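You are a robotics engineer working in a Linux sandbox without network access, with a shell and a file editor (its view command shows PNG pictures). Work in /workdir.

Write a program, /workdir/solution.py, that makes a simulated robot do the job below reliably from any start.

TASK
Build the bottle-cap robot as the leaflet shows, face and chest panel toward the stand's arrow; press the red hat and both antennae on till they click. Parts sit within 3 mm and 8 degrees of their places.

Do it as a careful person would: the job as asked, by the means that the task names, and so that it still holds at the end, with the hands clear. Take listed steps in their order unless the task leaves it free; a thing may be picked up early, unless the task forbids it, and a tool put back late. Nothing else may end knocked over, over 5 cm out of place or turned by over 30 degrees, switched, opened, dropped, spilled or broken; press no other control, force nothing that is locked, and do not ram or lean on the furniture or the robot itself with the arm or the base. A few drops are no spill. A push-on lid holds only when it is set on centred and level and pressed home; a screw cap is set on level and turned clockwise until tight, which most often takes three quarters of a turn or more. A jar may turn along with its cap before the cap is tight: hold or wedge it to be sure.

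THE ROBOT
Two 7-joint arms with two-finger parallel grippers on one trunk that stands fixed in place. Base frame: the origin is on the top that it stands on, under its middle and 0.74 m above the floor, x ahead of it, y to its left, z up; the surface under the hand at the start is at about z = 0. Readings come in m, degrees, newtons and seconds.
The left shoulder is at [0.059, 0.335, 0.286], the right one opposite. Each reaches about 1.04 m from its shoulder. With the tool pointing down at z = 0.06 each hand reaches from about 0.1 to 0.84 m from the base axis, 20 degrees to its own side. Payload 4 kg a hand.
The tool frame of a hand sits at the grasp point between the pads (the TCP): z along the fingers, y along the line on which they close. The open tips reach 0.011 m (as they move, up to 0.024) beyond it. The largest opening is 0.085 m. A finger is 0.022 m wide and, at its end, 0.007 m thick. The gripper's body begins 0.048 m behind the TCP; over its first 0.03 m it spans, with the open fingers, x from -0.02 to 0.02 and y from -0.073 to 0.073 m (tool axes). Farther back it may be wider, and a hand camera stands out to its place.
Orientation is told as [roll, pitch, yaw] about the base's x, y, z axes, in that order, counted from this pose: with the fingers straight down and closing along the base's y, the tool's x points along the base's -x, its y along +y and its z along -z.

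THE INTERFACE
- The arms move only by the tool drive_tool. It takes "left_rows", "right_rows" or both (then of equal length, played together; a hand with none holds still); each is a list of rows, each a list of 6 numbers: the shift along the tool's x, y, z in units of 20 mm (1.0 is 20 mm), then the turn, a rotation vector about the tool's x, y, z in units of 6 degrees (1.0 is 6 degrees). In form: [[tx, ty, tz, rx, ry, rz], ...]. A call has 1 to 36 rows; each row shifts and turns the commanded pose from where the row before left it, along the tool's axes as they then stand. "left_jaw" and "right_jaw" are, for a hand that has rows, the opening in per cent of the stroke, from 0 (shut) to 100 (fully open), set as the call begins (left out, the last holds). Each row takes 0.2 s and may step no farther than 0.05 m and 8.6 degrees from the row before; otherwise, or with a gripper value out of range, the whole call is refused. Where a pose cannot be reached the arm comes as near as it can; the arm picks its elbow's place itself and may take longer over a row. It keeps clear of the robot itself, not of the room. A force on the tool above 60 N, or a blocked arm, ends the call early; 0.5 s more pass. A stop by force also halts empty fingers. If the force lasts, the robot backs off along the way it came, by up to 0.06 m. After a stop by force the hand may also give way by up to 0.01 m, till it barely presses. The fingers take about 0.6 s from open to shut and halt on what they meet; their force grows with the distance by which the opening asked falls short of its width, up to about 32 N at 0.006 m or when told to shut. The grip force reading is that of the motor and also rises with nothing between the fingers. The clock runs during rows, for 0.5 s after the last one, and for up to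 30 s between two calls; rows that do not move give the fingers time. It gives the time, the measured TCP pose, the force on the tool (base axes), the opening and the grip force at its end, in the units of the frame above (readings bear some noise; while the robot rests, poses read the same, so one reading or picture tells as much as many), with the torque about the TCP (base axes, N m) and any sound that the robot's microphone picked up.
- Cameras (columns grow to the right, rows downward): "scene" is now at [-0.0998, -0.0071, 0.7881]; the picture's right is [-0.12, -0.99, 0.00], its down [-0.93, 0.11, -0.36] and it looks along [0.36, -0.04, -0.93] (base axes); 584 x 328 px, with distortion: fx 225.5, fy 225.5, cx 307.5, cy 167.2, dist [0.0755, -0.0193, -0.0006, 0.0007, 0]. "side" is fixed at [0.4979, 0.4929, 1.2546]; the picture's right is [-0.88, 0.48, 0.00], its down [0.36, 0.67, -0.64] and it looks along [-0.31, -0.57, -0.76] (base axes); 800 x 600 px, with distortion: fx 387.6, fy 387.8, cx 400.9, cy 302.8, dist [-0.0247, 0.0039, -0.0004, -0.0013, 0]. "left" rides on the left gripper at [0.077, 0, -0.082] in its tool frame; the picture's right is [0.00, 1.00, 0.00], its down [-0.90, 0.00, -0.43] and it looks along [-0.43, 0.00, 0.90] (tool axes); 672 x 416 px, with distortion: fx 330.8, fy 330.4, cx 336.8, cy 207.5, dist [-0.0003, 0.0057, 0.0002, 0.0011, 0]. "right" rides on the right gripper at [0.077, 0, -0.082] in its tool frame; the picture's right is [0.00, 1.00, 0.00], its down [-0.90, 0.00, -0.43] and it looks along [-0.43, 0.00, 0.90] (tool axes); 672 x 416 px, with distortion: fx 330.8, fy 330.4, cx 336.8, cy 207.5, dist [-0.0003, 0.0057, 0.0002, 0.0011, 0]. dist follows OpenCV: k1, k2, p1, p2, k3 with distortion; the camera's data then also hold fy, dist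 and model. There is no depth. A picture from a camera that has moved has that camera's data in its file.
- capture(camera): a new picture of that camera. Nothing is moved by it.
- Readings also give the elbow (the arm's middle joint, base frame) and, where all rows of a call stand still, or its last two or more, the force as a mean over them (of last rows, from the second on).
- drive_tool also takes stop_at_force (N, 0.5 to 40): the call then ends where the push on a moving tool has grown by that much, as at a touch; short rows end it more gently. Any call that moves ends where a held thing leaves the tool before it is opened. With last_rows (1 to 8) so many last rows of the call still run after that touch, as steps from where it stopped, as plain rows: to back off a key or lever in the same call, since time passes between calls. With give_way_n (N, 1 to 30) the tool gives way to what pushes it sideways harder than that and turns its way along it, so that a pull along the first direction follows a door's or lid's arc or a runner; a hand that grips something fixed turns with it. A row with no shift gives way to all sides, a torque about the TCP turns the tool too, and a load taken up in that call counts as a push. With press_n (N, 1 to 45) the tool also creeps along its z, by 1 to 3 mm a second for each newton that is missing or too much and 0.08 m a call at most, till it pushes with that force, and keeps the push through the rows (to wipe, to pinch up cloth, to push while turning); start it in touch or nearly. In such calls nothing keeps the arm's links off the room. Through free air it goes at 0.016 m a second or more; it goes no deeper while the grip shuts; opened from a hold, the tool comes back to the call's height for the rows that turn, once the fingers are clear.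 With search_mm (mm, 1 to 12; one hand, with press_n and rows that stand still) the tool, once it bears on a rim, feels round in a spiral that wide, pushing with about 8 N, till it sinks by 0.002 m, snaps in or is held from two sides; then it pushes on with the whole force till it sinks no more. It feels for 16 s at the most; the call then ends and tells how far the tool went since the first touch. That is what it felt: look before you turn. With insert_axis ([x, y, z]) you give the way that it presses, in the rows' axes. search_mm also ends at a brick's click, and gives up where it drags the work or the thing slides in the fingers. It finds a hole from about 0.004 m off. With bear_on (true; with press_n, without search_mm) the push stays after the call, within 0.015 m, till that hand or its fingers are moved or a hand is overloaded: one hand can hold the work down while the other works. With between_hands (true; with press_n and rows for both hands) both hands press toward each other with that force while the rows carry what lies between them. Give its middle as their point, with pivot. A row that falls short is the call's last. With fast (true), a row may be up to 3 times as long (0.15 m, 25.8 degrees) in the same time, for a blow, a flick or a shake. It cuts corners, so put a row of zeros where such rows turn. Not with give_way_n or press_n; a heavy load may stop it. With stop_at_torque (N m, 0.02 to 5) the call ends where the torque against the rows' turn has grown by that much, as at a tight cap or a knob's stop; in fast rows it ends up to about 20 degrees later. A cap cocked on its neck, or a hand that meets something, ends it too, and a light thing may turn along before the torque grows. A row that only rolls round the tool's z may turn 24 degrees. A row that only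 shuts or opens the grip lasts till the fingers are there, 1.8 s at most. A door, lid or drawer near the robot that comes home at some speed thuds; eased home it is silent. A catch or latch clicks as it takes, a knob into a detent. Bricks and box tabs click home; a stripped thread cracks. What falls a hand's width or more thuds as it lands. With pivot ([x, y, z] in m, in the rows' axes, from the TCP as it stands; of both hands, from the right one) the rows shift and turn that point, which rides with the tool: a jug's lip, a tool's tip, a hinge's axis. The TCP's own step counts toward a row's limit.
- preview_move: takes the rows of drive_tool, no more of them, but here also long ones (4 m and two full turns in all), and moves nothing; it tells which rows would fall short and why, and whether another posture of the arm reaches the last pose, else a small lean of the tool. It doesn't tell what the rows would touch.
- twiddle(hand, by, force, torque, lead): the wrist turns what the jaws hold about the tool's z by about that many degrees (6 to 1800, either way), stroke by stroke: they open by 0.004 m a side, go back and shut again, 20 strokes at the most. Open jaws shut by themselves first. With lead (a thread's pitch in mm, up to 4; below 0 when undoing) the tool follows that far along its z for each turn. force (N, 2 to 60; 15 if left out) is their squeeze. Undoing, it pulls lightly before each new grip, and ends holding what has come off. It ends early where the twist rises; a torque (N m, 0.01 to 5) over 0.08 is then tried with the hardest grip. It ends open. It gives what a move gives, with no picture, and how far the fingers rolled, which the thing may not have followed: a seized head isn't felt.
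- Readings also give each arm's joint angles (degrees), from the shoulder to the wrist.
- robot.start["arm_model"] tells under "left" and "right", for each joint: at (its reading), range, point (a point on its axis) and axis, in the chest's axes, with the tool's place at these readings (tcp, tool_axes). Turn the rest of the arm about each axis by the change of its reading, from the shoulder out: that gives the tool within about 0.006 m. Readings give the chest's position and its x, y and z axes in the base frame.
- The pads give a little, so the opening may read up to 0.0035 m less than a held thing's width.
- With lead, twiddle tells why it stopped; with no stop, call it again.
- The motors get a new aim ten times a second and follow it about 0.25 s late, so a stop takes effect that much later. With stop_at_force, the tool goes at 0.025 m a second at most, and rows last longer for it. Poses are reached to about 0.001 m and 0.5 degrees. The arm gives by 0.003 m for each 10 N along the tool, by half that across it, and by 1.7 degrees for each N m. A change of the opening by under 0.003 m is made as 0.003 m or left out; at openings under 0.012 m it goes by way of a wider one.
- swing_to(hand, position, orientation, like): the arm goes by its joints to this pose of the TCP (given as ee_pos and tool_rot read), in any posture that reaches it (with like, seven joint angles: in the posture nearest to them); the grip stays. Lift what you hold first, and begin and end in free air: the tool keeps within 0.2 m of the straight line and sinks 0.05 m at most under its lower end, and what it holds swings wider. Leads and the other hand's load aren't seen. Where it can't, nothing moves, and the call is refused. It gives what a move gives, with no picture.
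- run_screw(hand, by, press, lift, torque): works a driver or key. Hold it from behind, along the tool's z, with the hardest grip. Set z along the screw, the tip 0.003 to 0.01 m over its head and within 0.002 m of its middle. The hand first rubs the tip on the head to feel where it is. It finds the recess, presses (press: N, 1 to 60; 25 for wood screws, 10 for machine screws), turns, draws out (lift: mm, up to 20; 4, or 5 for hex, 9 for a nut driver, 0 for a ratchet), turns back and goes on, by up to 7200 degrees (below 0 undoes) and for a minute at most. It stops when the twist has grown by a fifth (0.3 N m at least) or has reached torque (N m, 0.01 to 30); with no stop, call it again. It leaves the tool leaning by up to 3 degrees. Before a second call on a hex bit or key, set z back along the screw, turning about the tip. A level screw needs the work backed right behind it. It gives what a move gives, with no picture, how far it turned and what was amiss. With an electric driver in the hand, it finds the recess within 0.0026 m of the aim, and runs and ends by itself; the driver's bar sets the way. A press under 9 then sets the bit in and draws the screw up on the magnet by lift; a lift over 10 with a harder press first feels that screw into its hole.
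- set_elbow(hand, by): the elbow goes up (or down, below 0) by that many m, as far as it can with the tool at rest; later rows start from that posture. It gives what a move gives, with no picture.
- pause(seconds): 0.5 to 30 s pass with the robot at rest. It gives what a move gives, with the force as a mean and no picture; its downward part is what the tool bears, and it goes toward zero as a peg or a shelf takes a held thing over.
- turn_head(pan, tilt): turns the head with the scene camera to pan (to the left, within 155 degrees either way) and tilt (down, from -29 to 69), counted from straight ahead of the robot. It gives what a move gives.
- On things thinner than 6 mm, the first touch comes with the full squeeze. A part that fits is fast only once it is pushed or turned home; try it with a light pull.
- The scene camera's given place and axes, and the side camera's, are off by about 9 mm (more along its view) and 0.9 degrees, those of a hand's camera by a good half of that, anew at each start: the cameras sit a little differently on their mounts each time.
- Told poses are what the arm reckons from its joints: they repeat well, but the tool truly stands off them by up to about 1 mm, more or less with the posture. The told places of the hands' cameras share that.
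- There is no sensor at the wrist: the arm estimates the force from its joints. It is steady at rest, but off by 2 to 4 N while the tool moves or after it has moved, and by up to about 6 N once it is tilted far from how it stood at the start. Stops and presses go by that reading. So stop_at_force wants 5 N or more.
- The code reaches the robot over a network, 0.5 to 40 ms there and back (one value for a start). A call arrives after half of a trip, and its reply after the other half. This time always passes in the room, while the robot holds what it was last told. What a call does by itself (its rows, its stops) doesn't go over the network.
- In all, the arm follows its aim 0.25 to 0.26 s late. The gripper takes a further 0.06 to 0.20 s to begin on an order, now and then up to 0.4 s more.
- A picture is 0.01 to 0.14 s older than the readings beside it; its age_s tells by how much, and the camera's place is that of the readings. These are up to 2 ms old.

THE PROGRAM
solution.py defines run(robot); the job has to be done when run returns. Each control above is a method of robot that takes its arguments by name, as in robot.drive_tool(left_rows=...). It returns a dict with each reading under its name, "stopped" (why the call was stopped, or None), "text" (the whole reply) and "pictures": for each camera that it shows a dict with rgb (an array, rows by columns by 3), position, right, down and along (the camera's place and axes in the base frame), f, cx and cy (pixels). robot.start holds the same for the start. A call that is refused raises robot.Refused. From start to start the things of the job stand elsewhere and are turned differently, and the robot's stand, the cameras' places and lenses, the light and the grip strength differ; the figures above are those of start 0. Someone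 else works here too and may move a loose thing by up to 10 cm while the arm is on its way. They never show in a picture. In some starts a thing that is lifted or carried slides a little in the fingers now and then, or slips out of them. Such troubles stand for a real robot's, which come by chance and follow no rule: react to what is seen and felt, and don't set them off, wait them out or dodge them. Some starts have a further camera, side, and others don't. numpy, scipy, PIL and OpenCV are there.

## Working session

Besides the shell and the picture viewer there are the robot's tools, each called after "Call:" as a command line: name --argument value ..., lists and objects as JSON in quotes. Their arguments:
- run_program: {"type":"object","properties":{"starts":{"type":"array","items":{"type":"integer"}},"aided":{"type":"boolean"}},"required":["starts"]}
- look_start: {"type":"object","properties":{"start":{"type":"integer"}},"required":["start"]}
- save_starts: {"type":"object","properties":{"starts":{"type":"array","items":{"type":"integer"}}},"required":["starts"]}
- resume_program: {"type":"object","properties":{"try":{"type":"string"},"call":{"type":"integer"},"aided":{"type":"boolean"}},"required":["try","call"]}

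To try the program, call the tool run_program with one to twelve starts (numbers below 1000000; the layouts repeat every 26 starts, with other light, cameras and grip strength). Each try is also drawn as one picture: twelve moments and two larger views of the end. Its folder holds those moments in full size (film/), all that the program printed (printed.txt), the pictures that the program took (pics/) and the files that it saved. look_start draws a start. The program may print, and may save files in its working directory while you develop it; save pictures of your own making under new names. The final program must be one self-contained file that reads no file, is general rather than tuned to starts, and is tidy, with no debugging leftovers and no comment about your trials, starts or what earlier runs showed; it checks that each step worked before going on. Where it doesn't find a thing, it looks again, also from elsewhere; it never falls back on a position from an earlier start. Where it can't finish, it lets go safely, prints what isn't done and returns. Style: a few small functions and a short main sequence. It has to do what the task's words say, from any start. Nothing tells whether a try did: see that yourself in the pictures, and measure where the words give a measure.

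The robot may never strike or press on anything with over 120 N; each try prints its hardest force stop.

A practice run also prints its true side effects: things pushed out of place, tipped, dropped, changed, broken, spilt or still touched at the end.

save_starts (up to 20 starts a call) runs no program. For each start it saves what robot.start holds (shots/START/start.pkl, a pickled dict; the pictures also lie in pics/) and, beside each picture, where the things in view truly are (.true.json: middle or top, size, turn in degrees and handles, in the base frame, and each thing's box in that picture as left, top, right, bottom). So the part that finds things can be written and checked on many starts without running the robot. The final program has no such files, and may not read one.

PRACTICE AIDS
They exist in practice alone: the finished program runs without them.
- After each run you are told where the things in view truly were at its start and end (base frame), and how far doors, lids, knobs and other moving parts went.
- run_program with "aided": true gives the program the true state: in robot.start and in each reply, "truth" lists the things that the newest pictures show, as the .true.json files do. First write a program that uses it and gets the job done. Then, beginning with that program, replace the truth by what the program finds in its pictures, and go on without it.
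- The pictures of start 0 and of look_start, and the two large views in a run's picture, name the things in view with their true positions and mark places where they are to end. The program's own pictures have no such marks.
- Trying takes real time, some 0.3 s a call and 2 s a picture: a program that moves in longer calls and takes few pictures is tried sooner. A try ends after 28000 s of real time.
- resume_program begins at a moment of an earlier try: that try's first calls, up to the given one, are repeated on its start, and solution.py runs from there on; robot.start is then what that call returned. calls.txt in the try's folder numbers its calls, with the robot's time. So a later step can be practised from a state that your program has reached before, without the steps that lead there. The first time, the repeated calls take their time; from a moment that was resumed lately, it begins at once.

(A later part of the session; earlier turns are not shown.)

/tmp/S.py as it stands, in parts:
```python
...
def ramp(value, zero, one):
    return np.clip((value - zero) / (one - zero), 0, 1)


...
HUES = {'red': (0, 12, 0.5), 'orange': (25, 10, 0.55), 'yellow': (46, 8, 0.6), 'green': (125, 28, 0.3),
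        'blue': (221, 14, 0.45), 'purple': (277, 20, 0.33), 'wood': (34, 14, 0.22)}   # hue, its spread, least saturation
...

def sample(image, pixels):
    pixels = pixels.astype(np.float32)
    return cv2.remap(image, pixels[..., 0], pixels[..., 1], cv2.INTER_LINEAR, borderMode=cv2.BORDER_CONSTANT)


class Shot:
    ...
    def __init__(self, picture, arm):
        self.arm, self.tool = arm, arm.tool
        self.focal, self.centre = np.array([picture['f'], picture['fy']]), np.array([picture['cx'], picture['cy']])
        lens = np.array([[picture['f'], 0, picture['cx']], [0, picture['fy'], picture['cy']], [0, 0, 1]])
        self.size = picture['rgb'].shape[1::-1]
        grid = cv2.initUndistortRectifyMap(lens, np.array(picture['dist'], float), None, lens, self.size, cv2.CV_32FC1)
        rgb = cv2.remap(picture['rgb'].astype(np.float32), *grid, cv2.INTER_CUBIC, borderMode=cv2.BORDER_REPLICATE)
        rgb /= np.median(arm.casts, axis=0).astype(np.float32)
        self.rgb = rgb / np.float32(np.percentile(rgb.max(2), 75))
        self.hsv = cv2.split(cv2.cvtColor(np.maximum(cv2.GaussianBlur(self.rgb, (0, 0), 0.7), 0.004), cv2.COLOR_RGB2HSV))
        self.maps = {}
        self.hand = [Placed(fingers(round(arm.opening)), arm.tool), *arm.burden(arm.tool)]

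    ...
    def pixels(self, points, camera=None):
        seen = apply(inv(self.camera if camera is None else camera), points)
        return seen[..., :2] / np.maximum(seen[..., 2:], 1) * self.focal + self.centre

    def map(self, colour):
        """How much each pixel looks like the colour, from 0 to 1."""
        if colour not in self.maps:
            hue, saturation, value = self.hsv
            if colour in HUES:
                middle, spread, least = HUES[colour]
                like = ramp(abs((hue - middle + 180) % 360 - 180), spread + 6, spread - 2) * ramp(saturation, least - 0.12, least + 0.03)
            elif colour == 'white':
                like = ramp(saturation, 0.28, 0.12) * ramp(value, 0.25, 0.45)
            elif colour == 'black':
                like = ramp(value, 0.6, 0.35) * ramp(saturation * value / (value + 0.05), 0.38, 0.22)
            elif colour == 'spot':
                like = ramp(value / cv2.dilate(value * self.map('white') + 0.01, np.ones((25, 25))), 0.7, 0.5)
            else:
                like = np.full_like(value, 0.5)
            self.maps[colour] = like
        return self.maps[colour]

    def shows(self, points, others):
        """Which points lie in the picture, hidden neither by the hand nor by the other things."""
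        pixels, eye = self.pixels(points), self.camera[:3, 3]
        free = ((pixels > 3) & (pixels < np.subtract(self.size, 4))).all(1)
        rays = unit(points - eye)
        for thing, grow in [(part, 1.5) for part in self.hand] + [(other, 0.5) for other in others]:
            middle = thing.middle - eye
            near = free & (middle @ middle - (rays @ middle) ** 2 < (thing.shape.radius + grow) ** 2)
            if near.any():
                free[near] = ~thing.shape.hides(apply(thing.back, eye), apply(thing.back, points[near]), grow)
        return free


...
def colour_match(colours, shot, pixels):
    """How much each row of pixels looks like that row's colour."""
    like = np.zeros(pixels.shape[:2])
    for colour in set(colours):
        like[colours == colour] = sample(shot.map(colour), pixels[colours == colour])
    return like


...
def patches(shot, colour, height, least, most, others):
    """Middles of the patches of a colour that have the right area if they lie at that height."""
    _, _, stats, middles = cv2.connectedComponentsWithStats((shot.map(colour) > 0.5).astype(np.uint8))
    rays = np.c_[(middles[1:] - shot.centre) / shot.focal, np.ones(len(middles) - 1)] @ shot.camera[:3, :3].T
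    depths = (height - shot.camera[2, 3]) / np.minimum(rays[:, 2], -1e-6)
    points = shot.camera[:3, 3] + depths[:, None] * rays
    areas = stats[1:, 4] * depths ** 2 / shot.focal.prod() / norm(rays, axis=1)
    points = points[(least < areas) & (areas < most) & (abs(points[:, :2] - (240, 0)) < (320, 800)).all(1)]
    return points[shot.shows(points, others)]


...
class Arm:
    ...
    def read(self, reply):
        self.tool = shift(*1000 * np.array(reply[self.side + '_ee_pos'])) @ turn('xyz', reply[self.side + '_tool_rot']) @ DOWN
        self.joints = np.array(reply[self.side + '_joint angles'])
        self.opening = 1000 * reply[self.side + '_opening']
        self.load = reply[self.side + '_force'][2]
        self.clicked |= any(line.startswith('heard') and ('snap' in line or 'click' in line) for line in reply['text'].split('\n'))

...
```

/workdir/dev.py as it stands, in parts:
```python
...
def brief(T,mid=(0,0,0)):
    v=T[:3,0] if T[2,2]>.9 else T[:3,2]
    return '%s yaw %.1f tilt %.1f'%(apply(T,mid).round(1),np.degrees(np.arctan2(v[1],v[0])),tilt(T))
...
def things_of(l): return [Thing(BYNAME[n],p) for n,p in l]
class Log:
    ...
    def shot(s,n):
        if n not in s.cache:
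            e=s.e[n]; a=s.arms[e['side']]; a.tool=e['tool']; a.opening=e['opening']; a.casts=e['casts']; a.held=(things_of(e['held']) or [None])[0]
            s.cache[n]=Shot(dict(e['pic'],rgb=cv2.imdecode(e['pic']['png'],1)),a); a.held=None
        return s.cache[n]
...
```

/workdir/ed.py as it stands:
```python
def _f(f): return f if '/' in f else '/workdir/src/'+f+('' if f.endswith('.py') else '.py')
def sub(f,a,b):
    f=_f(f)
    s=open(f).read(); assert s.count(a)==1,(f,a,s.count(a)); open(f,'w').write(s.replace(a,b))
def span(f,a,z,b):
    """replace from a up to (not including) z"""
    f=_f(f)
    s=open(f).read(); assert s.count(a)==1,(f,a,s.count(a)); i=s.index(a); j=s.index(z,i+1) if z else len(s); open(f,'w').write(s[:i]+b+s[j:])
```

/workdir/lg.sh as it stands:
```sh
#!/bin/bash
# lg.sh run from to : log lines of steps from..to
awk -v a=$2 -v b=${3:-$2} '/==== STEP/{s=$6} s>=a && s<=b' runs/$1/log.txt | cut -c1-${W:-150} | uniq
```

View /workdir/runs/020_start41/film.png

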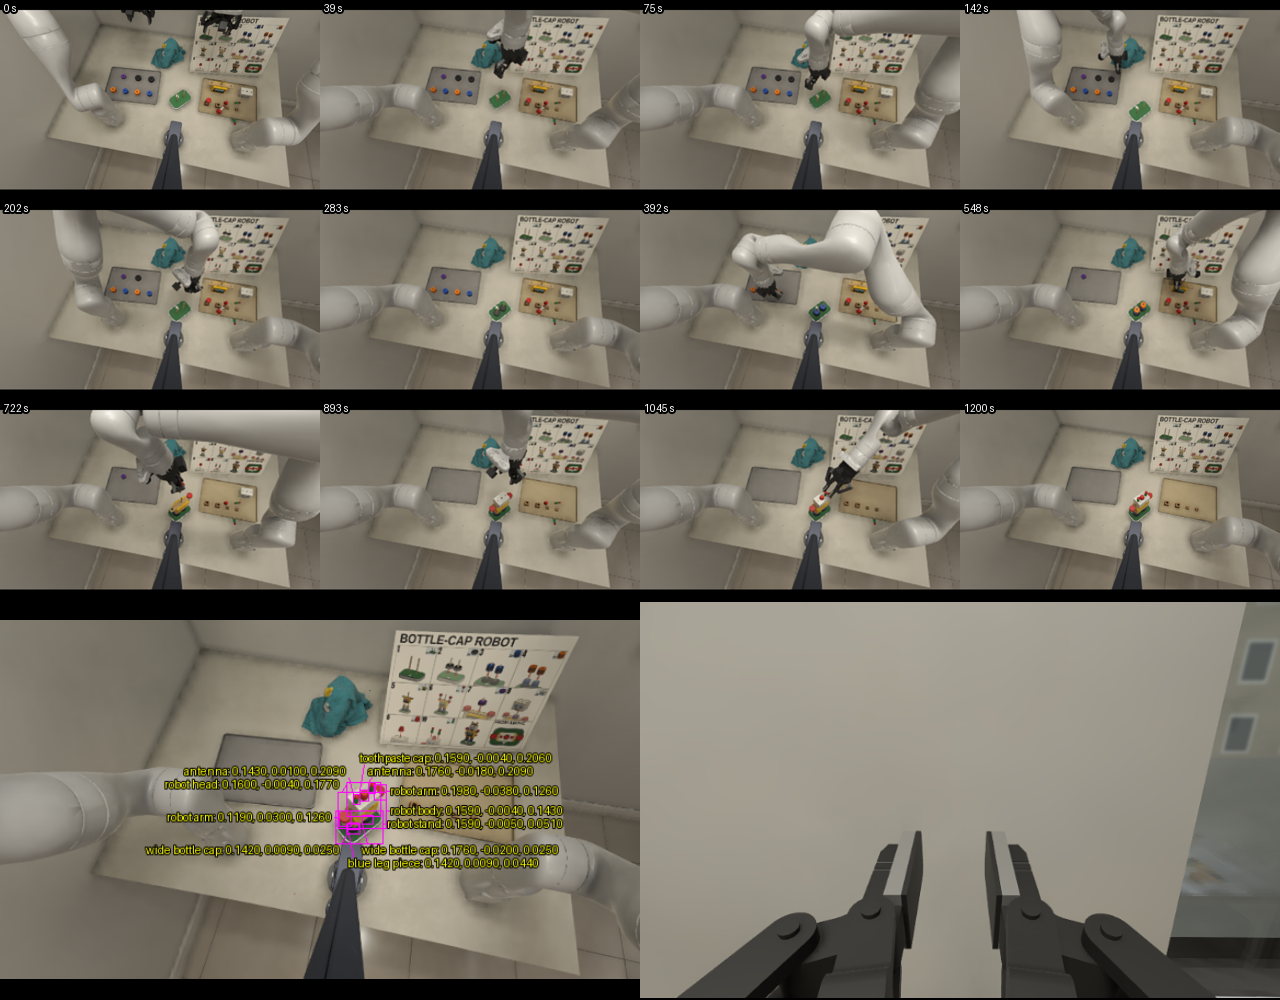

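```bash
cd /workdir && ./lg.sh 020_start41 1 | grep -v '^       ' | head -30; ./lg.sh 020_start23 14 | grep -v '^       ' | head -70
```

```text
[69 126s #18] ==== STEP 1 wide cap
[69 126s #18] TAKE wide cap left cost 3.3 [327.8 195.3   9.4] yaw -1.2 tilt 0.2 tilt 0/0 w 38.0 open 52.0
[79 150s #21] review [18, 19, 20] wide cap missing [] tray [ 284.4 -265.8   -0.9] yaw -90.7
[81 156s #21]   push short 0.4 [ 0.3  0.3 -0. ] z 30.8 load 2.4 open 52.4
[83 159s #21] taken, opening 37.2
[92 177s #24] locate [21, 22, 23] []
[103 198s #27] SNAG the stand is not where it was
[112 209s #30] locate [27, 28, 29] ['stand']
[112 209s #30] held moved [-0.2  0.  -0.4] [-0.  -0.4 -0. ] 0.83/93
[115 213s #30]   push short 0.4 [-0.   0.1  0.4] z 124.1 load 1.4 open 37.2
[116 216s #30]   push short 0.5 [-0.1  0.3 -0.3] z 61.4 load 1.7 open 37.2
[123 224s #32] locate [30, 31] ['stand']
[123 224s #32] in place True [30, 31] [-0.  -0.1  0.2] [0.1 0.6 1. ] 0.80/65 0.86/67
[597 967s #134] ==== STEP 14 antenna
[597 967s #134] TAKE antenna right cost 8.9 [ 226.1 -491.1    9.8] yaw 157.1 tilt 88.9 tilt 15/0 w 41.6 open 55.6
[611 1018s #137] review [134, 135, 136] antenna missing [] tray [ 284.1 -465.3    2. ] yaw -90.3
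[613 1021s #137]   push short 0.5 [-0.   0.4  0.3] z 32.7 load 1.1 open 55.5
[615 1024s #137] taken, opening 41.1
[615 1024s #137] LAY DOWN
[617 1032s #137]     swing_to ['heard: thud, thud'] stopped (right hand): the held thing left the tool; the commanded pose is now the measured one
[617 1032s #137] SNAG the antenna slipped out of the fingers
[626 1048s #140] review [137, 138, 139] None missing [] tray [ 285.3 -466.9   -0.4] yaw -90.7
[637 1082s #143] review [140, 141, 142] antenna missing [] tray [ 284.7 -465.1   -0.9] yaw -90.5
[637 1082s #143] DRAG antenna [ 380.7 -580.8    9.6] yaw 86.0 tilt 90.9 5.7371064946909724 (array([-7.48, 18.03,  0.  ]),)
[642 1109s #143]     drive_tool [] stopped in row 8 (right hand): the force on the tool changed by as much as was asked; the commanded pose now lies o
[642 1109s #143]   push short 6.3 [ 0.  -0.6  6.3] z 39.7 load 1.8 open 0.0
[643 1110s #143]     drive_tool [] stopped in row 2 (right hand): the force on the tool changed by as much as was asked; the commanded pose now lies o
[643 1110s #143]   push short 6.6 [ 0.9 -0.4  6.5] z 39.9 load 0.8 open 0.0
[644 1113s #143]   push short 1.8 [-0.6 -0.4  1.6] z 39.5 load 4.9 open 0.0
[645 1114s #143] TAKE antenna right cost 9.0 [ 377.5 -563.1    9.6] yaw 86.0 tilt 90.9 tilt 1/0 w 41.6 open 55.6
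[657 1146s #146] review [143, 144, 145] antenna missing [] tray [ 283.8 -465.8   -1.5] yaw -89.1
[659 1150s #146]   push short 0.5 [-0.3 -0.4 -0.2] z 31.8 load 1.0 open 56.1
[661 1153s #146]     drive_tool [] stopped in row 3 (right hand): the held thing left the tool; the commanded pose is now the measured one
[661 1153s #146] SNAG the antenna slipped out of the fingers
[671 1178s #149] review [146, 147, 148] None missing [] tray [ 283.8 -465.8   -1.5] yaw -89.1
[671 1178s #149] TAKE antenna right cost 9.6 [ 376.5 -559.5    7.4] yaw 87.6 tilt 89.8 tilt 0/0 w 41.6 open 55.6
[682 1208s #152] review [149, 150, 151] antenna missing [] tray [ 285.  -466.6   -3.3] yaw -89.0
[684 1211s #152]   push short 0.8 [-0.5 -0.1 -0.5] z 30.7 load 0.0 open 56.1
[686 1214s #152] taken, opening 41.1
[686 1214s #152] LAY DOWN
[691 1232s #152]   push short 0.6 [-0.1  0.   0.6] z 30.7 load 4.0 open 41.1
[693 1235s #152] TAKE antenna right cost 5.5 [246.8  62.   11.4] yaw 0.2 tilt 90.1 tilt 45/45 w 11.6 open 25.6
[704 1252s #155] review [152, 153, 154] antenna missing [] tray [ 285.  -466.6   -3.3] yaw -89.0
[706 1255s #155]   push short 0.6 [ 0.1  0.5 -0.4] z 31.5 load 2.2 open 25.2
[708 1258s #155] taken, opening 11.7
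[720 1280s #158] locate [155, 156, 157] ['stand', 'body', 'head']
[720 1280s #158] held moved [-0.   0.1  0.1] [-0.   1.4  0.1] 0.89/47
[723 1284s #158]   push short 0.9 [-0.6 -0.   0.8] z 221.9 load 0.8 open 11.7
[724 1284s #158]   push short 0.5 [-0.2 -0.1  0.5] z 219.6 load 1.4 open 11.7
[725 1286s #158]   push short 2.0 [ 0.3 -0.4  2. ] z 219.1 load 6.2 open 11.7
[726 1287s #158]   push short 3.7 [ 0.1 -0.5  3.7] z 218.8 load 8.9 open 11.7
[727 1288s #158]     drive_tool ['heard: snap'] None
[727 1288s #158]   push short 4.5 [ 0.  -0.9  4.4] z 217.5 load 13.9 open 11.7
[728 1289s #158] pressed True [ 279.  -234.1  218.2]
[735 1295s #160] locate [158, 159] ['stand', 'body', 'head']
[735 1295s #160] in place True [158, 159] [-0.9  0.1 -0. ] [-0.2  0.5 -0.5] 0.81/61 0.75/62
[745 1323s #163] locate [160, 161, 162] ['stand', 'body', 'head']
[746 1331s #163] END cpu 151 pictures 163
```

Call:
run_program --starts '[32,26,33,34,35,36,37,38,39,42,43,44]'

```text
start 32: the simulator could not run this start; take another

start 26: the program ran to its end; ended at 1242 s after 720 calls; force stops 0; side effects: none; picture: runs/021_start26/film.png
truly, at the start (base frame, m): robot stand middle [0.308, 0.037, 0.051], turned 0.0 degrees; wide bottle cap middle [0.322, 0.164, 0.011], turned -92.0 degrees; blue leg piece middle [0.224, 0.162, 0.016], turned -92.0 degrees; orange leg piece middle [0.231, 0.372, 0.016], turned -92.0 degrees; robot arm middle [0.228, -0.184, 0.035], turned -89.0 degrees; wide bottle cap middle [0.325, 0.244, 0.011], turned -92.0 degrees; blue leg piece middle [0.229, 0.302, 0.016], turned -92.0 degrees; orange leg piece middle [0.226, 0.232, 0.016], turned -92.0 degrees; robot arm middle [0.252, -0.336, 0.014], turned 70.0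 degrees; robot body middle [0.332, -0.235, 0.067], turned -89.0 degrees; bottle cap middle [0.328, 0.334, 0.01], turned -92.0 degrees; robot head middle [0.334, -0.382, 0.024], turned -89.0 degrees; antenna middle [0.271, -0.396, 0.01], turned -20.0 degrees; antenna middle [0.066, -0.212, 0.006], turned -179.0 degrees; toothpaste cap middle [0.206, -0.387, 0.013], turned 78.0 degrees; robot leaflet middle [0.571, -0.265, 0.133], turned -89.0 degrees
truly, at the end (base frame, m): robot stand middle [0.307, 0.037, 0.051], turned 0.0 degrees; wide bottle cap middle [0.285, 0.036, 0.025], turned 102.0 degrees; blue leg piece middle [0.285, 0.037, 0.044], turned -6.0 degrees; robot arm middle [0.254, 0.036, 0.126], turned -161.0 degrees; robot arm middle [0.358, 0.038, 0.126], turned -30.0 degrees; robot body middle [0.306, 0.036, 0.143], turned 1.0 degrees; robot head middle [0.306, 0.037, 0.177], turned 0.0 degrees; antenna middle [0.284, 0.037, 0.209], turned 132.0 degrees; antenna middle [0.328, 0.037, 0.209], turned 8.0 degrees; toothpaste cap middle [0.306, 0.036, 0.206], turned -165.0 degrees

start 33: the simulator could not run this start; take another

start 34: the simulator could not run this start; take another

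start 35: the simulator could not run this start; take another

start 36: the simulator could not run this start; take another

start 37: the simulator could not run this start; take another

start 38: the program ran to its end; ended at 1102 s after 689 calls; force stops 0; side effects: none; picture: runs/021_start38/film.png
truly, at the start (base frame, m): robot stand middle [0.317, -0.212, 0.051], turned 115.0 degrees; wide bottle cap middle [0.326, -0.004, 0.011], turned -81.0 degrees; blue leg piece middle [0.23, -0.024, 0.016], turned -81.0 degrees; orange leg piece middle [0.196, 0.183, 0.016], turned -81.0 degrees; robot arm middle [0.237, -0.361, 0.035], turned -93.0 degrees; wide bottle cap middle [0.313, 0.075, 0.011], turned -81.0 degrees; blue leg piece middle [0.207, 0.114, 0.016], turned -81.0 degrees; orange leg piece middle [0.218, 0.045, 0.016], turned -81.0 degrees; robot arm middle [0.203, -0.47, 0.014], turned -11.0 degrees; robot body middle [0.337, -0.419, 0.067], turned -93.0 degrees; bottle cap middle [0.298, 0.164, 0.01], turned -81.0 degrees; robot head middle [0.329, -0.566, 0.024], turned -93.0 degrees; antenna middle [0.259, -0.537, 0.01], turned 55.0 degrees; antenna middle [0.272, -0.486, 0.01], turned -55.0 degrees; toothpaste cap middle [0.108, -0.425, 0.009], turned 107.0 degrees; robot leaflet middle [0.534, -0.468, 0.133], turned -86.0 degrees
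truly, at the end (base frame, m): robot stand middle [0.318, -0.213, 0.051], turned 114.0 degrees; wide bottle cap middle [0.309, -0.193, 0.025], turned 69.0 degrees; blue leg piece middle [0.327, -0.233, 0.044], turned 146.0 degrees; orange leg piece middle [0.309, -0.192, 0.068], turned -42.0 degrees; robot arm middle [0.341, -0.261, 0.126], turned -10.0 degrees; wide bottle cap middle [0.327, -0.233, 0.025], turned 9.0 degrees; blue leg piece middle [0.309, -0.193, 0.044], turned 16.0 degrees; orange leg piece middle [0.328, -0.233, 0.068], turned 5.0 degrees; robot arm middle [0.296, -0.164, 0.126], turned 34.0 degrees; robot body middle [0.318, -0.213, 0.143], turned 115.0 degrees; bottle cap middle [0.319, -0.214, 0.151], turned 63.0 degrees; robot head middle [0.319, -0.214, 0.177], turned 114.0 degrees; antenna middle [0.328, -0.234, 0.209], turned -99.0 degrees; antenna middle [0.31, -0.194, 0.209], turned 116.0 degrees; toothpaste cap middle [0.318, -0.213, 0.206], turned -83.0 degrees

start 39: the program ran to its end; ended at 1222 s after 724 calls; force stops 0; side effects: none; picture: runs/021_start39/film.png
truly, at the start (base frame, m): robot stand middle [0.213, 0.046, 0.051], turned -19.0 degrees; wide bottle cap middle [0.333, 0.196, 0.011], turned -90.0 degrees; blue leg piece middle [0.235, 0.192, 0.016], turned -90.0 degrees; orange leg piece middle [0.237, 0.402, 0.016], turned -90.0 degrees; robot arm middle [0.229, -0.15, 0.035], turned -90.0 degrees; wide bottle cap middle [0.334, 0.276, 0.011], turned -90.0 degrees; blue leg piece middle [0.236, 0.332, 0.016], turned -90.0 degrees; orange leg piece middle [0.236, 0.262, 0.016], turned -90.0 degrees; robot arm middle [0.16, -0.27, 0.017], turned -38.0 degrees; robot body middle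 [0.332, -0.203, 0.067], turned -90.0 degrees; bottle cap middle [0.334, 0.366, 0.01], turned -90.0 degrees; robot head middle [0.332, -0.35, 0.024], turned -90.0 degrees; antenna middle [0.223, -0.351, 0.01], turned 54.0 degrees; antenna middle [0.277, -0.247, 0.01], turned -167.0 degrees; toothpaste cap middle [0.092, -0.257, 0.009], turned 18.0 degrees; robot leaflet middle [0.539, -0.215, 0.133], turned -94.0 degrees
truly, at the end (base frame, m): robot stand middle [0.215, 0.046, 0.051], turned -19.0 degrees; wide bottle cap middle [0.194, 0.054, 0.025], turned 99.0 degrees; blue leg piece middle [0.194, 0.053, 0.044], turned -36.0 degrees; orange leg piece middle [0.235, 0.039, 0.068], turned -156.0 degrees; robot arm middle [0.164, 0.063, 0.126], turned -27.0 degrees; wide bottle cap middle [0.236, 0.039, 0.025], turned -4.0 degrees; robot arm middle [0.264, 0.028, 0.126], turned -15.0 degrees; robot body middle [0.214, 0.046, 0.143], turned -19.0 degrees; bottle cap middle [0.213, 0.046, 0.151], turned -66.0 degrees; robot head middle [0.213, 0.046, 0.177], turned -22.0 degrees; antenna middle [0.193, 0.054, 0.209], turned -28.0 degrees; antenna middle [0.234, 0.038, 0.209], turned -77.0 degrees; toothpaste cap middle [0.214, 0.046, 0.206], turned -109.0 degrees

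start 42: the simulator could not run this start; take another

start 43: the program ran to its end; ended at 1238 s after 722 calls; force stops 0; side effects: none; picture: runs/021_start43/film.png
truly, at the start (base frame, m): robot stand middle [0.297, -0.185, 0.051], turned 76.0 degrees; wide bottle cap middle [0.304, -0.004, 0.011], turned -93.0 degrees; blue leg piece middle [0.205, -0.003, 0.016], turned -93.0 degrees; orange leg piece middle [0.218, 0.206, 0.016], turned -93.0 degrees; robot arm middle [0.229, -0.35, 0.035], turned -90.0 degrees; wide bottle cap middle [0.308, 0.076, 0.011], turned -93.0 degrees; blue leg piece middle [0.214, 0.137, 0.016], turned -93.0 degrees; orange leg piece middle [0.21, 0.067, 0.016], turned -93.0 degrees; robot body middle [0.332, -0.403, 0.067], turned -90.0 degrees; bottle cap middle [0.313, 0.166, 0.01], turned -93.0 degrees; robot head middle [0.332, -0.55, 0.024], turned -90.0 degrees; robot leaflet middle [0.553, -0.512, 0.133], turned -97.0 degrees; teal painting t-shirt middle [0.513, -0.08, 0.037], its own corners (two of the hem, then the upper outer ends) [[0.433, -0.079, 0.002], [0.507, -0.068, 0.001], [0.562, -0.173, 0.001], [0.459, 0.003, 0.001]], the middle of its top edge [0.597, -0.093, 0.005], 19% lying open; beige parts tray middle [0.284, -0.465, 0.014], turned -90.0 degrees; grey parts tray middle [0.261, 0.099, 0.007], turned -93.0 degrees
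truly, at the end (base frame, m): robot stand middle [0.297, -0.187, 0.051], turned 76.0 degrees; wide bottle cap middle [0.303, -0.166, 0.025], turned -36.0 degrees; robot arm middle [0.285, -0.24, 0.126], turned -53.0 degrees; wide bottle cap middle [0.293, -0.209, 0.025], turned 12.0 degrees; blue leg piece middle [0.303, -0.166, 0.044], turned 71.0 degrees; robot arm middle [0.308, -0.136, 0.126], turned 18.0 degrees; robot body middle [0.297, -0.188, 0.143], turned 77.0 degrees; robot head middle [0.297, -0.188, 0.177], turned 76.0 degrees; antenna middle [0.303, -0.167, 0.209], turned 115.0 degrees; antenna middle [0.292, -0.21, 0.209], turned -71.0 degrees; toothpaste cap middle [0.297, -0.188, 0.206], turned -179.0 degrees

start 44: the simulator could not run this start; take another
```

```bash
cd /workdir; for r in runs/020_start{27,30,40} runs/021_*; do echo "## $r: $(ls $r | tr '\n' ' ') pics $(ls $r/pics 2>/dev/null | wc -l) $(stat -c %y $r/log.txt 2>/dev/null | cut -c12-19)"; grep -v '^       ' $r/log.txt 2>/dev/null | tail -2 | cut -c1-170; done; df -h /workdir /tmp | cat; free -m; du -sh runs
```

```text
## runs/020_start27: log.txt pics printed.txt solution.py  pics 42 21:24:40
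[48 82s #13] calibrated right 5 [ 79.32   1.64 -81.75] stand [ 336.6 -159.9   -0. ] yaw -168.2 tilt 0.2
[66 122s #18] calibrated left 5 [ 73.02  -1.66 -79.58] stand [ 336.3 -160.9    0. ] yaw -168.1 tilt 0.2
## runs/020_start30: log.txt pics printed.txt solution.py  pics 42 21:24:56
[49 82s #13] calibrated right 5 [ 70.74   1.79 -83.85] stand [ 270.1 -184.    -0. ] yaw 163.8 tilt 0.1
[67 122s #18] calibrated left 5 [ 84.01   2.95 -84.92] stand [ 271.2 -183.4   -0. ] yaw 164.0 tilt 0.1
## runs/020_start40: log.txt pics printed.txt solution.py  pics 44 21:24:46
[52 85s #13] calibrated right 5 [ 86.01  -2.33 -88.74] stand [283.4  25.6  -0. ] yaw 23.5 tilt 0.1
[68 124s #18] calibrated left 5 [ 71.55   0.99 -77.23] stand [282.7  25.7   0. ] yaw 22.8 tilt 0.1
## runs/021_start26: calls.txt film film.png log.pkl log.txt pics printed.txt solution.py  pics 310 23:02:46
[718 1235s #152] locate [149, 150, 151] ['stand', 'body', 'head']
[719 1242s #152] END cpu 130 pictures 152
## runs/021_start32: log.txt pics printed.txt solution.py  pics 42 22:18:45
[48 83s #13] calibrated right 5 [ 81.22  -2.54 -83.25] stand [ 284.4 -182.9   -0. ] yaw 165.2 tilt 0.1
[66 123s #18] calibrated left 5 [ 73.68  -3.64 -89.37] stand [ 283.3 -183.4   -0. ] yaw 165.8 tilt 0.1
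## runs/021_start33: log.txt pics printed.txt solution.py  pics 44 22:19:06
[52 86s #13] calibrated right 5 [ 77.61   0.42 -85.9 ] stand [297.7  48.4  -0. ] yaw 146.1 tilt 0.1
[69 125s #18] calibrated left 5 [ 81.6    0.12 -88.44] stand [298.   47.8  -0. ] yaw 146.6 tilt 0.3
## runs/021_start34: log.txt pics printed.txt solution.py  pics 44 22:29:44
[66 124s #18] tray [ 343.  -426.    -0.2] yaw -89.0 tilt 0.0
[66 124s #18] ==== STEP 1 wide cap
## runs/021_start35: log.txt pics printed.txt solution.py  pics 42 22:19:17
[48 82s #13] calibrated right 5 [ 75.08   1.56 -82.27] stand [ 284.8 -173.1   -0. ] yaw 22.7 tilt 0.1
[66 122s #18] calibrated left 5 [ 70.77  -1.07 -82.23] stand [ 284.6 -173.1    0. ] yaw 21.7 tilt 0.0
## runs/021_start36: log.txt pics printed.txt solution.py  pics 42 22:18:55
[49 84s #13] calibrated right 5 [ 71.68  -4.03 -83.62] stand [ 256.1 -213.6   -0. ] yaw 19.2 tilt 0.1
[67 124s #18] calibrated left 5 [ 80.86  -3.57 -86.84] stand [ 256.3 -214.3   -0. ] yaw 19.3 tilt 0.1
## runs/021_start37: log.txt pics printed.txt solution.py  pics 42 22:18:40
[51 85s #13] calibrated right 5 [ 77.83  -1.24 -74.22] stand [231.8  10.    0. ] yaw -60.2 tilt 0.2
[69 125s #18] calibrated left 5 [ 73.77  -1.42 -82.11] stand [231.9   9.7   0. ] yaw -59.7 tilt 0.1
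## runs/021_start38: calls.txt film film.png log.pkl log.txt pics printed.txt solution.py  pics 304 23:03:07
[688 1094s #148] locate [145, 146, 147] ['stand', 'body', 'head']
[689 1102s #148] END cpu 92 pictures 148
## runs/021_start39: calls.txt film film.png log.pkl log.txt pics printed.txt solution.py  pics 308 23:05:18
[721 1214s #150] locate [147, 148, 149] ['stand', 'body', 'head']
[723 1222s #150] END cpu 159 pictures 150
## runs/021_start42: log.txt pics printed.txt solution.py  pics 44 22:18:54
[51 85s #13] calibrated right 5 [ 72.38   2.6  -76.66] stand [260.4  37.2   0. ] yaw -148.3 tilt 0.1
[68 124s #18] calibrated left 5 [ 76.47   3.87 -82.11] stand [260.7  37.7   0. ] yaw -148.3 tilt 0.1
## runs/021_start43: calls.txt film film.png log.pkl log.txt pics printed.txt solution.py  pics 306 23:03:59
[720 1230s #150] locate [147, 148, 149] ['stand', 'body', 'head']
[721 1238s #150] END cpu 99 pictures 150
## runs/021_start44: log.txt pics printed.txt solution.py  pics 42 22:19:06
[48 81s #13] calibrated right 5 [ 70.89  -1.39 -84.07] stand [ 296.5 -189.1   -0. ] yaw 2.0 tilt 0.1
[66 121s #18] calibrated left 5 [ 72.45  -0.72 -86.36] stand [ 296.9 -189.1   -0. ] yaw 1.9 tilt 0.1
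Filesystem      Size  Used Avail Use% Mounted on
/dev/vda        252G  7.2G   74G   9% /
/dev/vda        252G  7.2G   74G   9% /
               total        used        free      shared  buff/cache   available
Mem:            3984         363        3450          13         403        3620
Swap:              0           0           0
5.5G	runs
```

```bash
cd /workdir && cat > t43.py <<'E'
"""cost of the survey's review"""
from dev import *
import cProfile,pstats,resource
L=Log(sys.argv[1]); first=next(n for n,e in enumerate(L.e) if e['loose']); shots=[L.shot(n) for n in range(first)]
b=L.bench; b.loose=[]; b.built=things_of(L.e[first]['built']); print('rss',resource.getrusage(0).ru_maxrss/1e3)
t=time.process_time(); p=cProfile.Profile(); p.runcall(b.review,shots); print('cpu',time.process_time()-t,'rss',resource.getrusage(0).ru_maxrss/1e3)
for t in b.loose: print(t.kind.name,brief(t.pose,t.shape.middle))
pstats.Stats(p).sort_stats('cumtime').print_stats(22)
E
python3 t43.py 020_start32 | cut -c1-150; env | grep -i thread
```

```text
rss 279.576
cpu 20.054949415 rss 483.992
body [ 339.2 -427.3   66.4] yaw -98.0 tilt 0.3
head [ 323.7 -570.8   22.4] yaw -97.2 tilt 0.1
arm [ 242.7 -361.    34.4] yaw 3.3 tilt 0.1
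arm [ 184.4 -525.4   17.3] yaw 176.0 tilt 88.4
wide cap [329.1  -6.1  11.7] yaw -4.8 tilt 0.0
wide cap [332.   73.4  12.1] yaw -3.5 tilt 0.1
blue leg piece [231.9  -4.6  14.9] yaw 4.3 tilt 0.2
blue leg piece [238.5 136.2  15.3] yaw 134.3 tilt 100.2
orange leg piece [233.9  62.6  18.1] yaw -4.9 tilt 0.1
orange leg piece [236.7 201.8  16.2] yaw 3.5 tilt 0.0
neck cap [334.  163.3   9.9] yaw 5.3 tilt 0.0
hat [ 263.3 -493.5   13.9] yaw -0.5 tilt 0.0
antenna [ 191.5 -577.5    9.1] yaw -136.9 tilt 83.6
antenna [ 191.5 -468.2   10.6] yaw -71.2 tilt 92.4
         8640652 function calls (8640634 primitive calls) in 18.753 seconds

   Ordered by: cumulative time
   List reduced from 193 to 22 due to restriction <22>

   ncalls  tottime  percall  cumtime  percall filename:lineno(function)
        1    0.000    0.000   18.753   18.753 /tmp/S.py:993(review)
        9    0.008    0.001   18.519    2.058 /tmp/S.py:616(detect)
      421    0.035    0.000    9.291    0.022 /tmp/S.py:511(fit)
    18643    0.561    0.000    8.929    0.000 /tmp/S.py:457(expect)
    11906    0.686    0.000    8.844    0.001 /tmp/S.py:478(find_edges)
      502    0.044    0.000    8.035    0.016 /tmp/S.py:576(guesses)
     6737    0.885    0.000    7.471    0.001 /tmp/S.py:565(likeness)
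    14290    0.082    0.000    4.203    0.000 {built-in method builtins.sum}
    19034    1.082    0.000    3.589    0.000 /tmp/S.py:444(shows)
    20211    1.242    0.000    3.316    0.000 /tmp/S.py:571(<genexpr>)
    55509    1.784    0.000    2.884    0.000 /tmp/S.py:134(hides)
    18643    0.309    0.000    2.713    0.000 /tmp/S.py:142(outline)
    34373    1.066    0.000    2.583    0.000 /tmp/S.py:470(colour_match)
   132314    0.840    0.000    2.456    0.000 /tmp/S.py:422(pixels)
    89265    0.075    0.000    1.764    0.000 /tmp/S.py:391(sample)
     1846    0.033    0.000    1.699    0.001 /tmp/S.py:504(improve)
    89265    1.556    0.000    1.556    0.000 {remap}
    12922    0.107    0.000    1.549    0.000 /tmp/S.py:521(misfit)
    74572    0.185    0.000    1.384    0.000 /tmp/S.py:462(<genexpr>)
      421    0.029    0.000    1.375    0.003 /tmp/S.py:529(support)
     2219    0.004    0.000    1.321    0.001 /tmp/S.py:532(<genexpr>)
```

```bash
cd /workdir && python3 - <<'E'
from ed import *
span('c_vision','    def map(self, colour):','    def shows(self','')
sub('c_vision','''        self.hsv = cv2.split(cv2.cvtColor(np.maximum(cv2.GaussianBlur(self.rgb, (0, 0), 0.7), 0.004), cv2.COLOR_RGB2HSV))
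        self.maps = {}
''','''        self.maps = colour_maps(self.rgb)
''')
sub('c_vision','def sample(image, pixels):','''def colour_maps(rgb):
    """For each colour, how much each pixel looks like it, from 0 to 255."""
    hue, saturation, value = cv2.split(cv2.cvtColor(np.maximum(cv2.GaussianBlur(rgb, (0, 0), 0.7), 0.004), cv2.COLOR_RGB2HSV))
    maps = {colour: ramp(abs((hue - middle + 180) % 360 - 180), spread + 6, spread - 2) * ramp(saturation, least - 0.12, least + 0.03)
            for colour, (middle, spread, least) in HUES.items()}
    maps['white'] = ramp(saturation, 0.28, 0.12) * ramp(value, 0.25, 0.45)
    maps['black'] = ramp(value, 0.6, 0.35) * ramp(saturation * value / (value + 0.05), 0.38, 0.22)
    maps['spot'] = ramp(value / cv2.dilate(value * maps['white'] + 0.01, np.ones((25, 25))), 0.7, 0.5)
    maps['hole'] = np.full_like(value, 0.5)
    return {colour: cv2.convertScaleAbs(like, alpha=255) for colour, like in maps.items()}


def sample(image, pixels):''')
sub('c_vision','''sample(shot.map(colour), pixels[colours == colour])
    return like''','''sample(shot.maps[colour], pixels[colours == colour])
    return like / 255''')
sub('c_vision','(shot.map(colour) > 0.5).astype(np.uint8)','shot.maps[colour] // 128')
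E
grep -n "\.map(\|hsv" src/*.py; python3 t43.py 020_start32 | cut -c1-150 | head -17; python3 - <<'E'
import resource,time
t=time.time()
from dev import *
print('base rss',resource.getrusage(0).ru_maxrss/1e3,time.time()-t)
L=Log('020_start32'); t=time.time(); s=[L.shot(n) for n in range(10)]; print((time.time()-t)/10)
E
```

```text
rss 282.012
cpu 19.580934684 rss 282.68
body [ 339.2 -427.3   66.5] yaw -98.0 tilt 0.3
head [ 323.7 -570.8   22.4] yaw -97.2 tilt 0.1
arm [ 242.7 -361.1   34.3] yaw -7.3 tilt 0.0
arm [ 184.4 -525.4   17.3] yaw 176.0 tilt 88.5
wide cap [329.1  -6.2  11.7] yaw -4.3 tilt 0.0
wide cap [332.   73.4  12.1] yaw -4.5 tilt 0.1
blue leg piece [231.8  -5.   15.2] yaw 4.3 tilt 0.1
blue leg piece [238.5 136.2  15.3] yaw 134.1 tilt 100.2
orange leg piece [233.9  62.6  18.2] yaw -5.1 tilt 0.0
orange leg piece [236.7 201.8  16.2] yaw 1.3 tilt 0.0
neck cap [334.  163.4   9.9] yaw 4.9 tilt 0.0
hat [ 263.3 -493.5   13.9] yaw -0.5 tilt 0.0
antenna [ 191.4 -577.3    9.1] yaw -137.0 tilt 83.9
antenna [ 191.5 -468.2   10.6] yaw -71.4 tilt 92.2
         8556012 function calls in 18.273 seconds
base rss 84.468 0.40047669410705566
0.039277267456054685
```

```bash
cd /workdir && cat src/[a-y]_*.py > /tmp/final.py && awk 'length>135{print FILENAME":"FNR": "length": "$0}' src/[a-y]_*.py | cut -c1-260; python3 -m pyflakes /tmp/final.py 2>&1 | head; python3 - <<'E'
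import ast,re,collections
s=open('/tmp/final.py').read(); t=ast.parse(s); words=collections.Counter(re.findall(r'\w+',s))
for n in ast.walk(t):
    if isinstance(n,(ast.FunctionDef,ast.ClassDef)):
        if words[n.name]<2: print('unused',n.name)
        if isinstance(n,ast.FunctionDef):
            used={x.id for x in ast.walk(n) if isinstance(x,ast.Name)}
            for a in n.args.args:
                if a.arg not in used: print('unused arg',n.name,a.arg)
            if n.end_lineno-n.lineno>22: print('long',n.name,n.end_lineno-n.lineno)
    if isinstance(n,ast.Name) and isinstance(n.ctx,ast.Store) and words[n.id]<2: print('unused',n.id)
    if isinstance(n,ast.alias) and words[n.asname or n.name]<2: print('unused import',n.name)
E
grep -n -B3 -A1 '^# ------' /tmp/final.py | cut -c1-80
```

```text
src/b_parts.py:17: 139:     links = [(pad + 2, tip - 42), (pad + 20, tip - 38), (pad + 34, tip - 48), (50 + pad / 2, -58), (50 + pad / 2, -85), (8, -48), (8, -85)]
src/b_parts.py:47: 147:     return [g for angle in (0, 15, 25, 35) for g in grips(width, angle, min(angle, 5), lowest + 11 * np.sin(np.radians(angle)), cost + angle / 20)]
src/b_parts.py:84: 143:     found = [grip for a in np.radians((45, 60, 75, 90, 135)) for grip in grips(width, np.degrees(a), 8 * np.sin(a), height - 8 * np.cos(a), 0)]
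src/b_parts.py:139: 149: BLOCKS = [slab(side, side, TRAY_FLOOR, top, x=x, y=-55) for x, side, top in ((-115, 23.3, 28), (-55, 23.3, 28), (0, 15.7, 15.7), (50.5, 15.7, 15.7))]
src/b_parts.py:158: 136:     both_ways(top_grips(42, 19)), tipping_grips(42, 20, 0) + tipping_grips(60, 20, 90), [turn('x', -90), turn('y', 90), turn('x', 180)])
src/b_parts.py:160: 181:            [('red', (0, 0, 8), 150, 800)], [shift(), lying(100, 10.8)], top_grips(20.5, 2.5) + grips(20.5, 0, 6, 2.5, 0.5) + top_grips(19, 7, cost=1) + side_grips(20, 8, 6, cost=1),
src/b_parts.py:167: 192:     side_grips(28, 56, 3) + side_grips(28, 65, 3, (90,)) + side_grips(28, 47, 3, (90,)) + end_grips(62) + [g for height in (18, 28, 37) for g in side_grips(12, height, 3, cost=1)], round=True)
src/b_parts.py:173: 151:     end_grips(41.6) + [g for height in (12, 19) for g in side_grips(11.6, height, 4, cost=1)] + ball_grips(11.6, 35.8, (75, 90, 105, 120)), round=True)
src/c_vision.py:190: 142:     contrast = sum(colour_match(shape.colour[index], shot, at - depth * across) - colour_match(shape.colour[index], shot, at + depth * across)
src/d_arm.py:87: 139:                                             orientation=Rotation.from_matrix((tool @ DOWN)[:3, :3]).as_euler('xyz', degrees=True).tolist())
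src/d_arm.py:100: 143:         rows = [[*(way @ (self.aim @ twist([0, 0, 0, *rotation * k / count]))[:3, :3] / count / 20).tolist(), *(rotation / count / 6).tolist()]
src/e_bench.py:6: 140: RIM_AND_BLOCKS = blank(*[slab(306, 4, 0, 14, y=y) for y in (-106, 106)], *[slab(4, 216, 0, 14, x=x) for x in (-151, 151)], *BLOCKS, pitch=4)
src/e_bench.py:10: 143: # Ways round: three joint angles of a drawn-in arm, how far the forearm has turned, and over which part of its turn the shoulder keeps to them.
src/e_bench.py:12: 154:                                                                    [(10, 95, 70), (-5, 115, 50), (20, 65, 80), (0, 95, 20), (-10, 130, 60)], (0.5, 0, 1))]
src/e_bench.py:99: 150:                 path[1:1] = [(path[0] + (path[1] - path[0]) * (part, 0, 1, 0, roll, 0, 0.5)) * (1, 0, 1, 0, 1, 0, 1) + (0, lift, 0, bend, 0, pitch, 0)
src/e_bench.py:121: 143:         if norm(way) > 180 or norm(rotation) > 12 or any(arm.strain(t) == np.inf or self.room(arm, arm.solve(t), obstacles) < 4 for t in line):
src/e_bench.py:175: 146:         return self.look_from(arm, [(lift / 40 + abs(back - 50) / 30 + abs(aside - 35) / 25, raised(tool @ shift(-back, side * aside, -25), lift))
src/f_plan.py:38: 136:         if room > 0.5 and clearance([arm.bulk(arm.solve(raised(option.tool, lift)), 0)[3] for lift in (0, 90)], obstacles, 16, 15) > 15:
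src/f_plan.py:108: 136:     return best_stop(bench, plans, clear_spots(bench, thing, kind.falls), kind.rescues, [(0, raised(there.pose, 1)) for there in stops])
src/f_plan.py:122: 147:         after = min([plan.cost for plan in takes(bench, path[-1], [*kind.grips, *kind.rescues], 9)], default=20 - clearance(path[-1:], others, 10))
src/f_plan.py:126: 160:             best = by_cost([best, (after + grip.cost + max(hold.cost for hold in holds) / 2 + norm(rolled) / 6, arm, holds[0].tool, way + rolled, path[-1])])[0]
python3.13: No module named pyflakes
long take 24
unused run
long survey 25
30-    """The job cannot go on."""
31-
32-
33:# ---------------------------------------------------------------- geometry
34-
--
177-    return far
178-
179-
180:# ---------------------------------------------------------------- the hand 
181-
--
372-]
373-
374-
375:# ---------------------------------------------------------------- seeing
376-
--
641-    return stand @ twist(change[6:12])
642-
643-
644:# ---------------------------------------------------------------- one arm
645-
--
776-        return Shot(picture, self)
777-
778-
779:# ---------------------------------------------------------------- the workp
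780-
--
1073-        self.ceiling = 14
1074-
1075-
1076:# ---------------------------------------------------------------- choosing
1077-
--
1202-    return best
1203-
1204-
1205:# ---------------------------------------------------------------- the work
1206-
```

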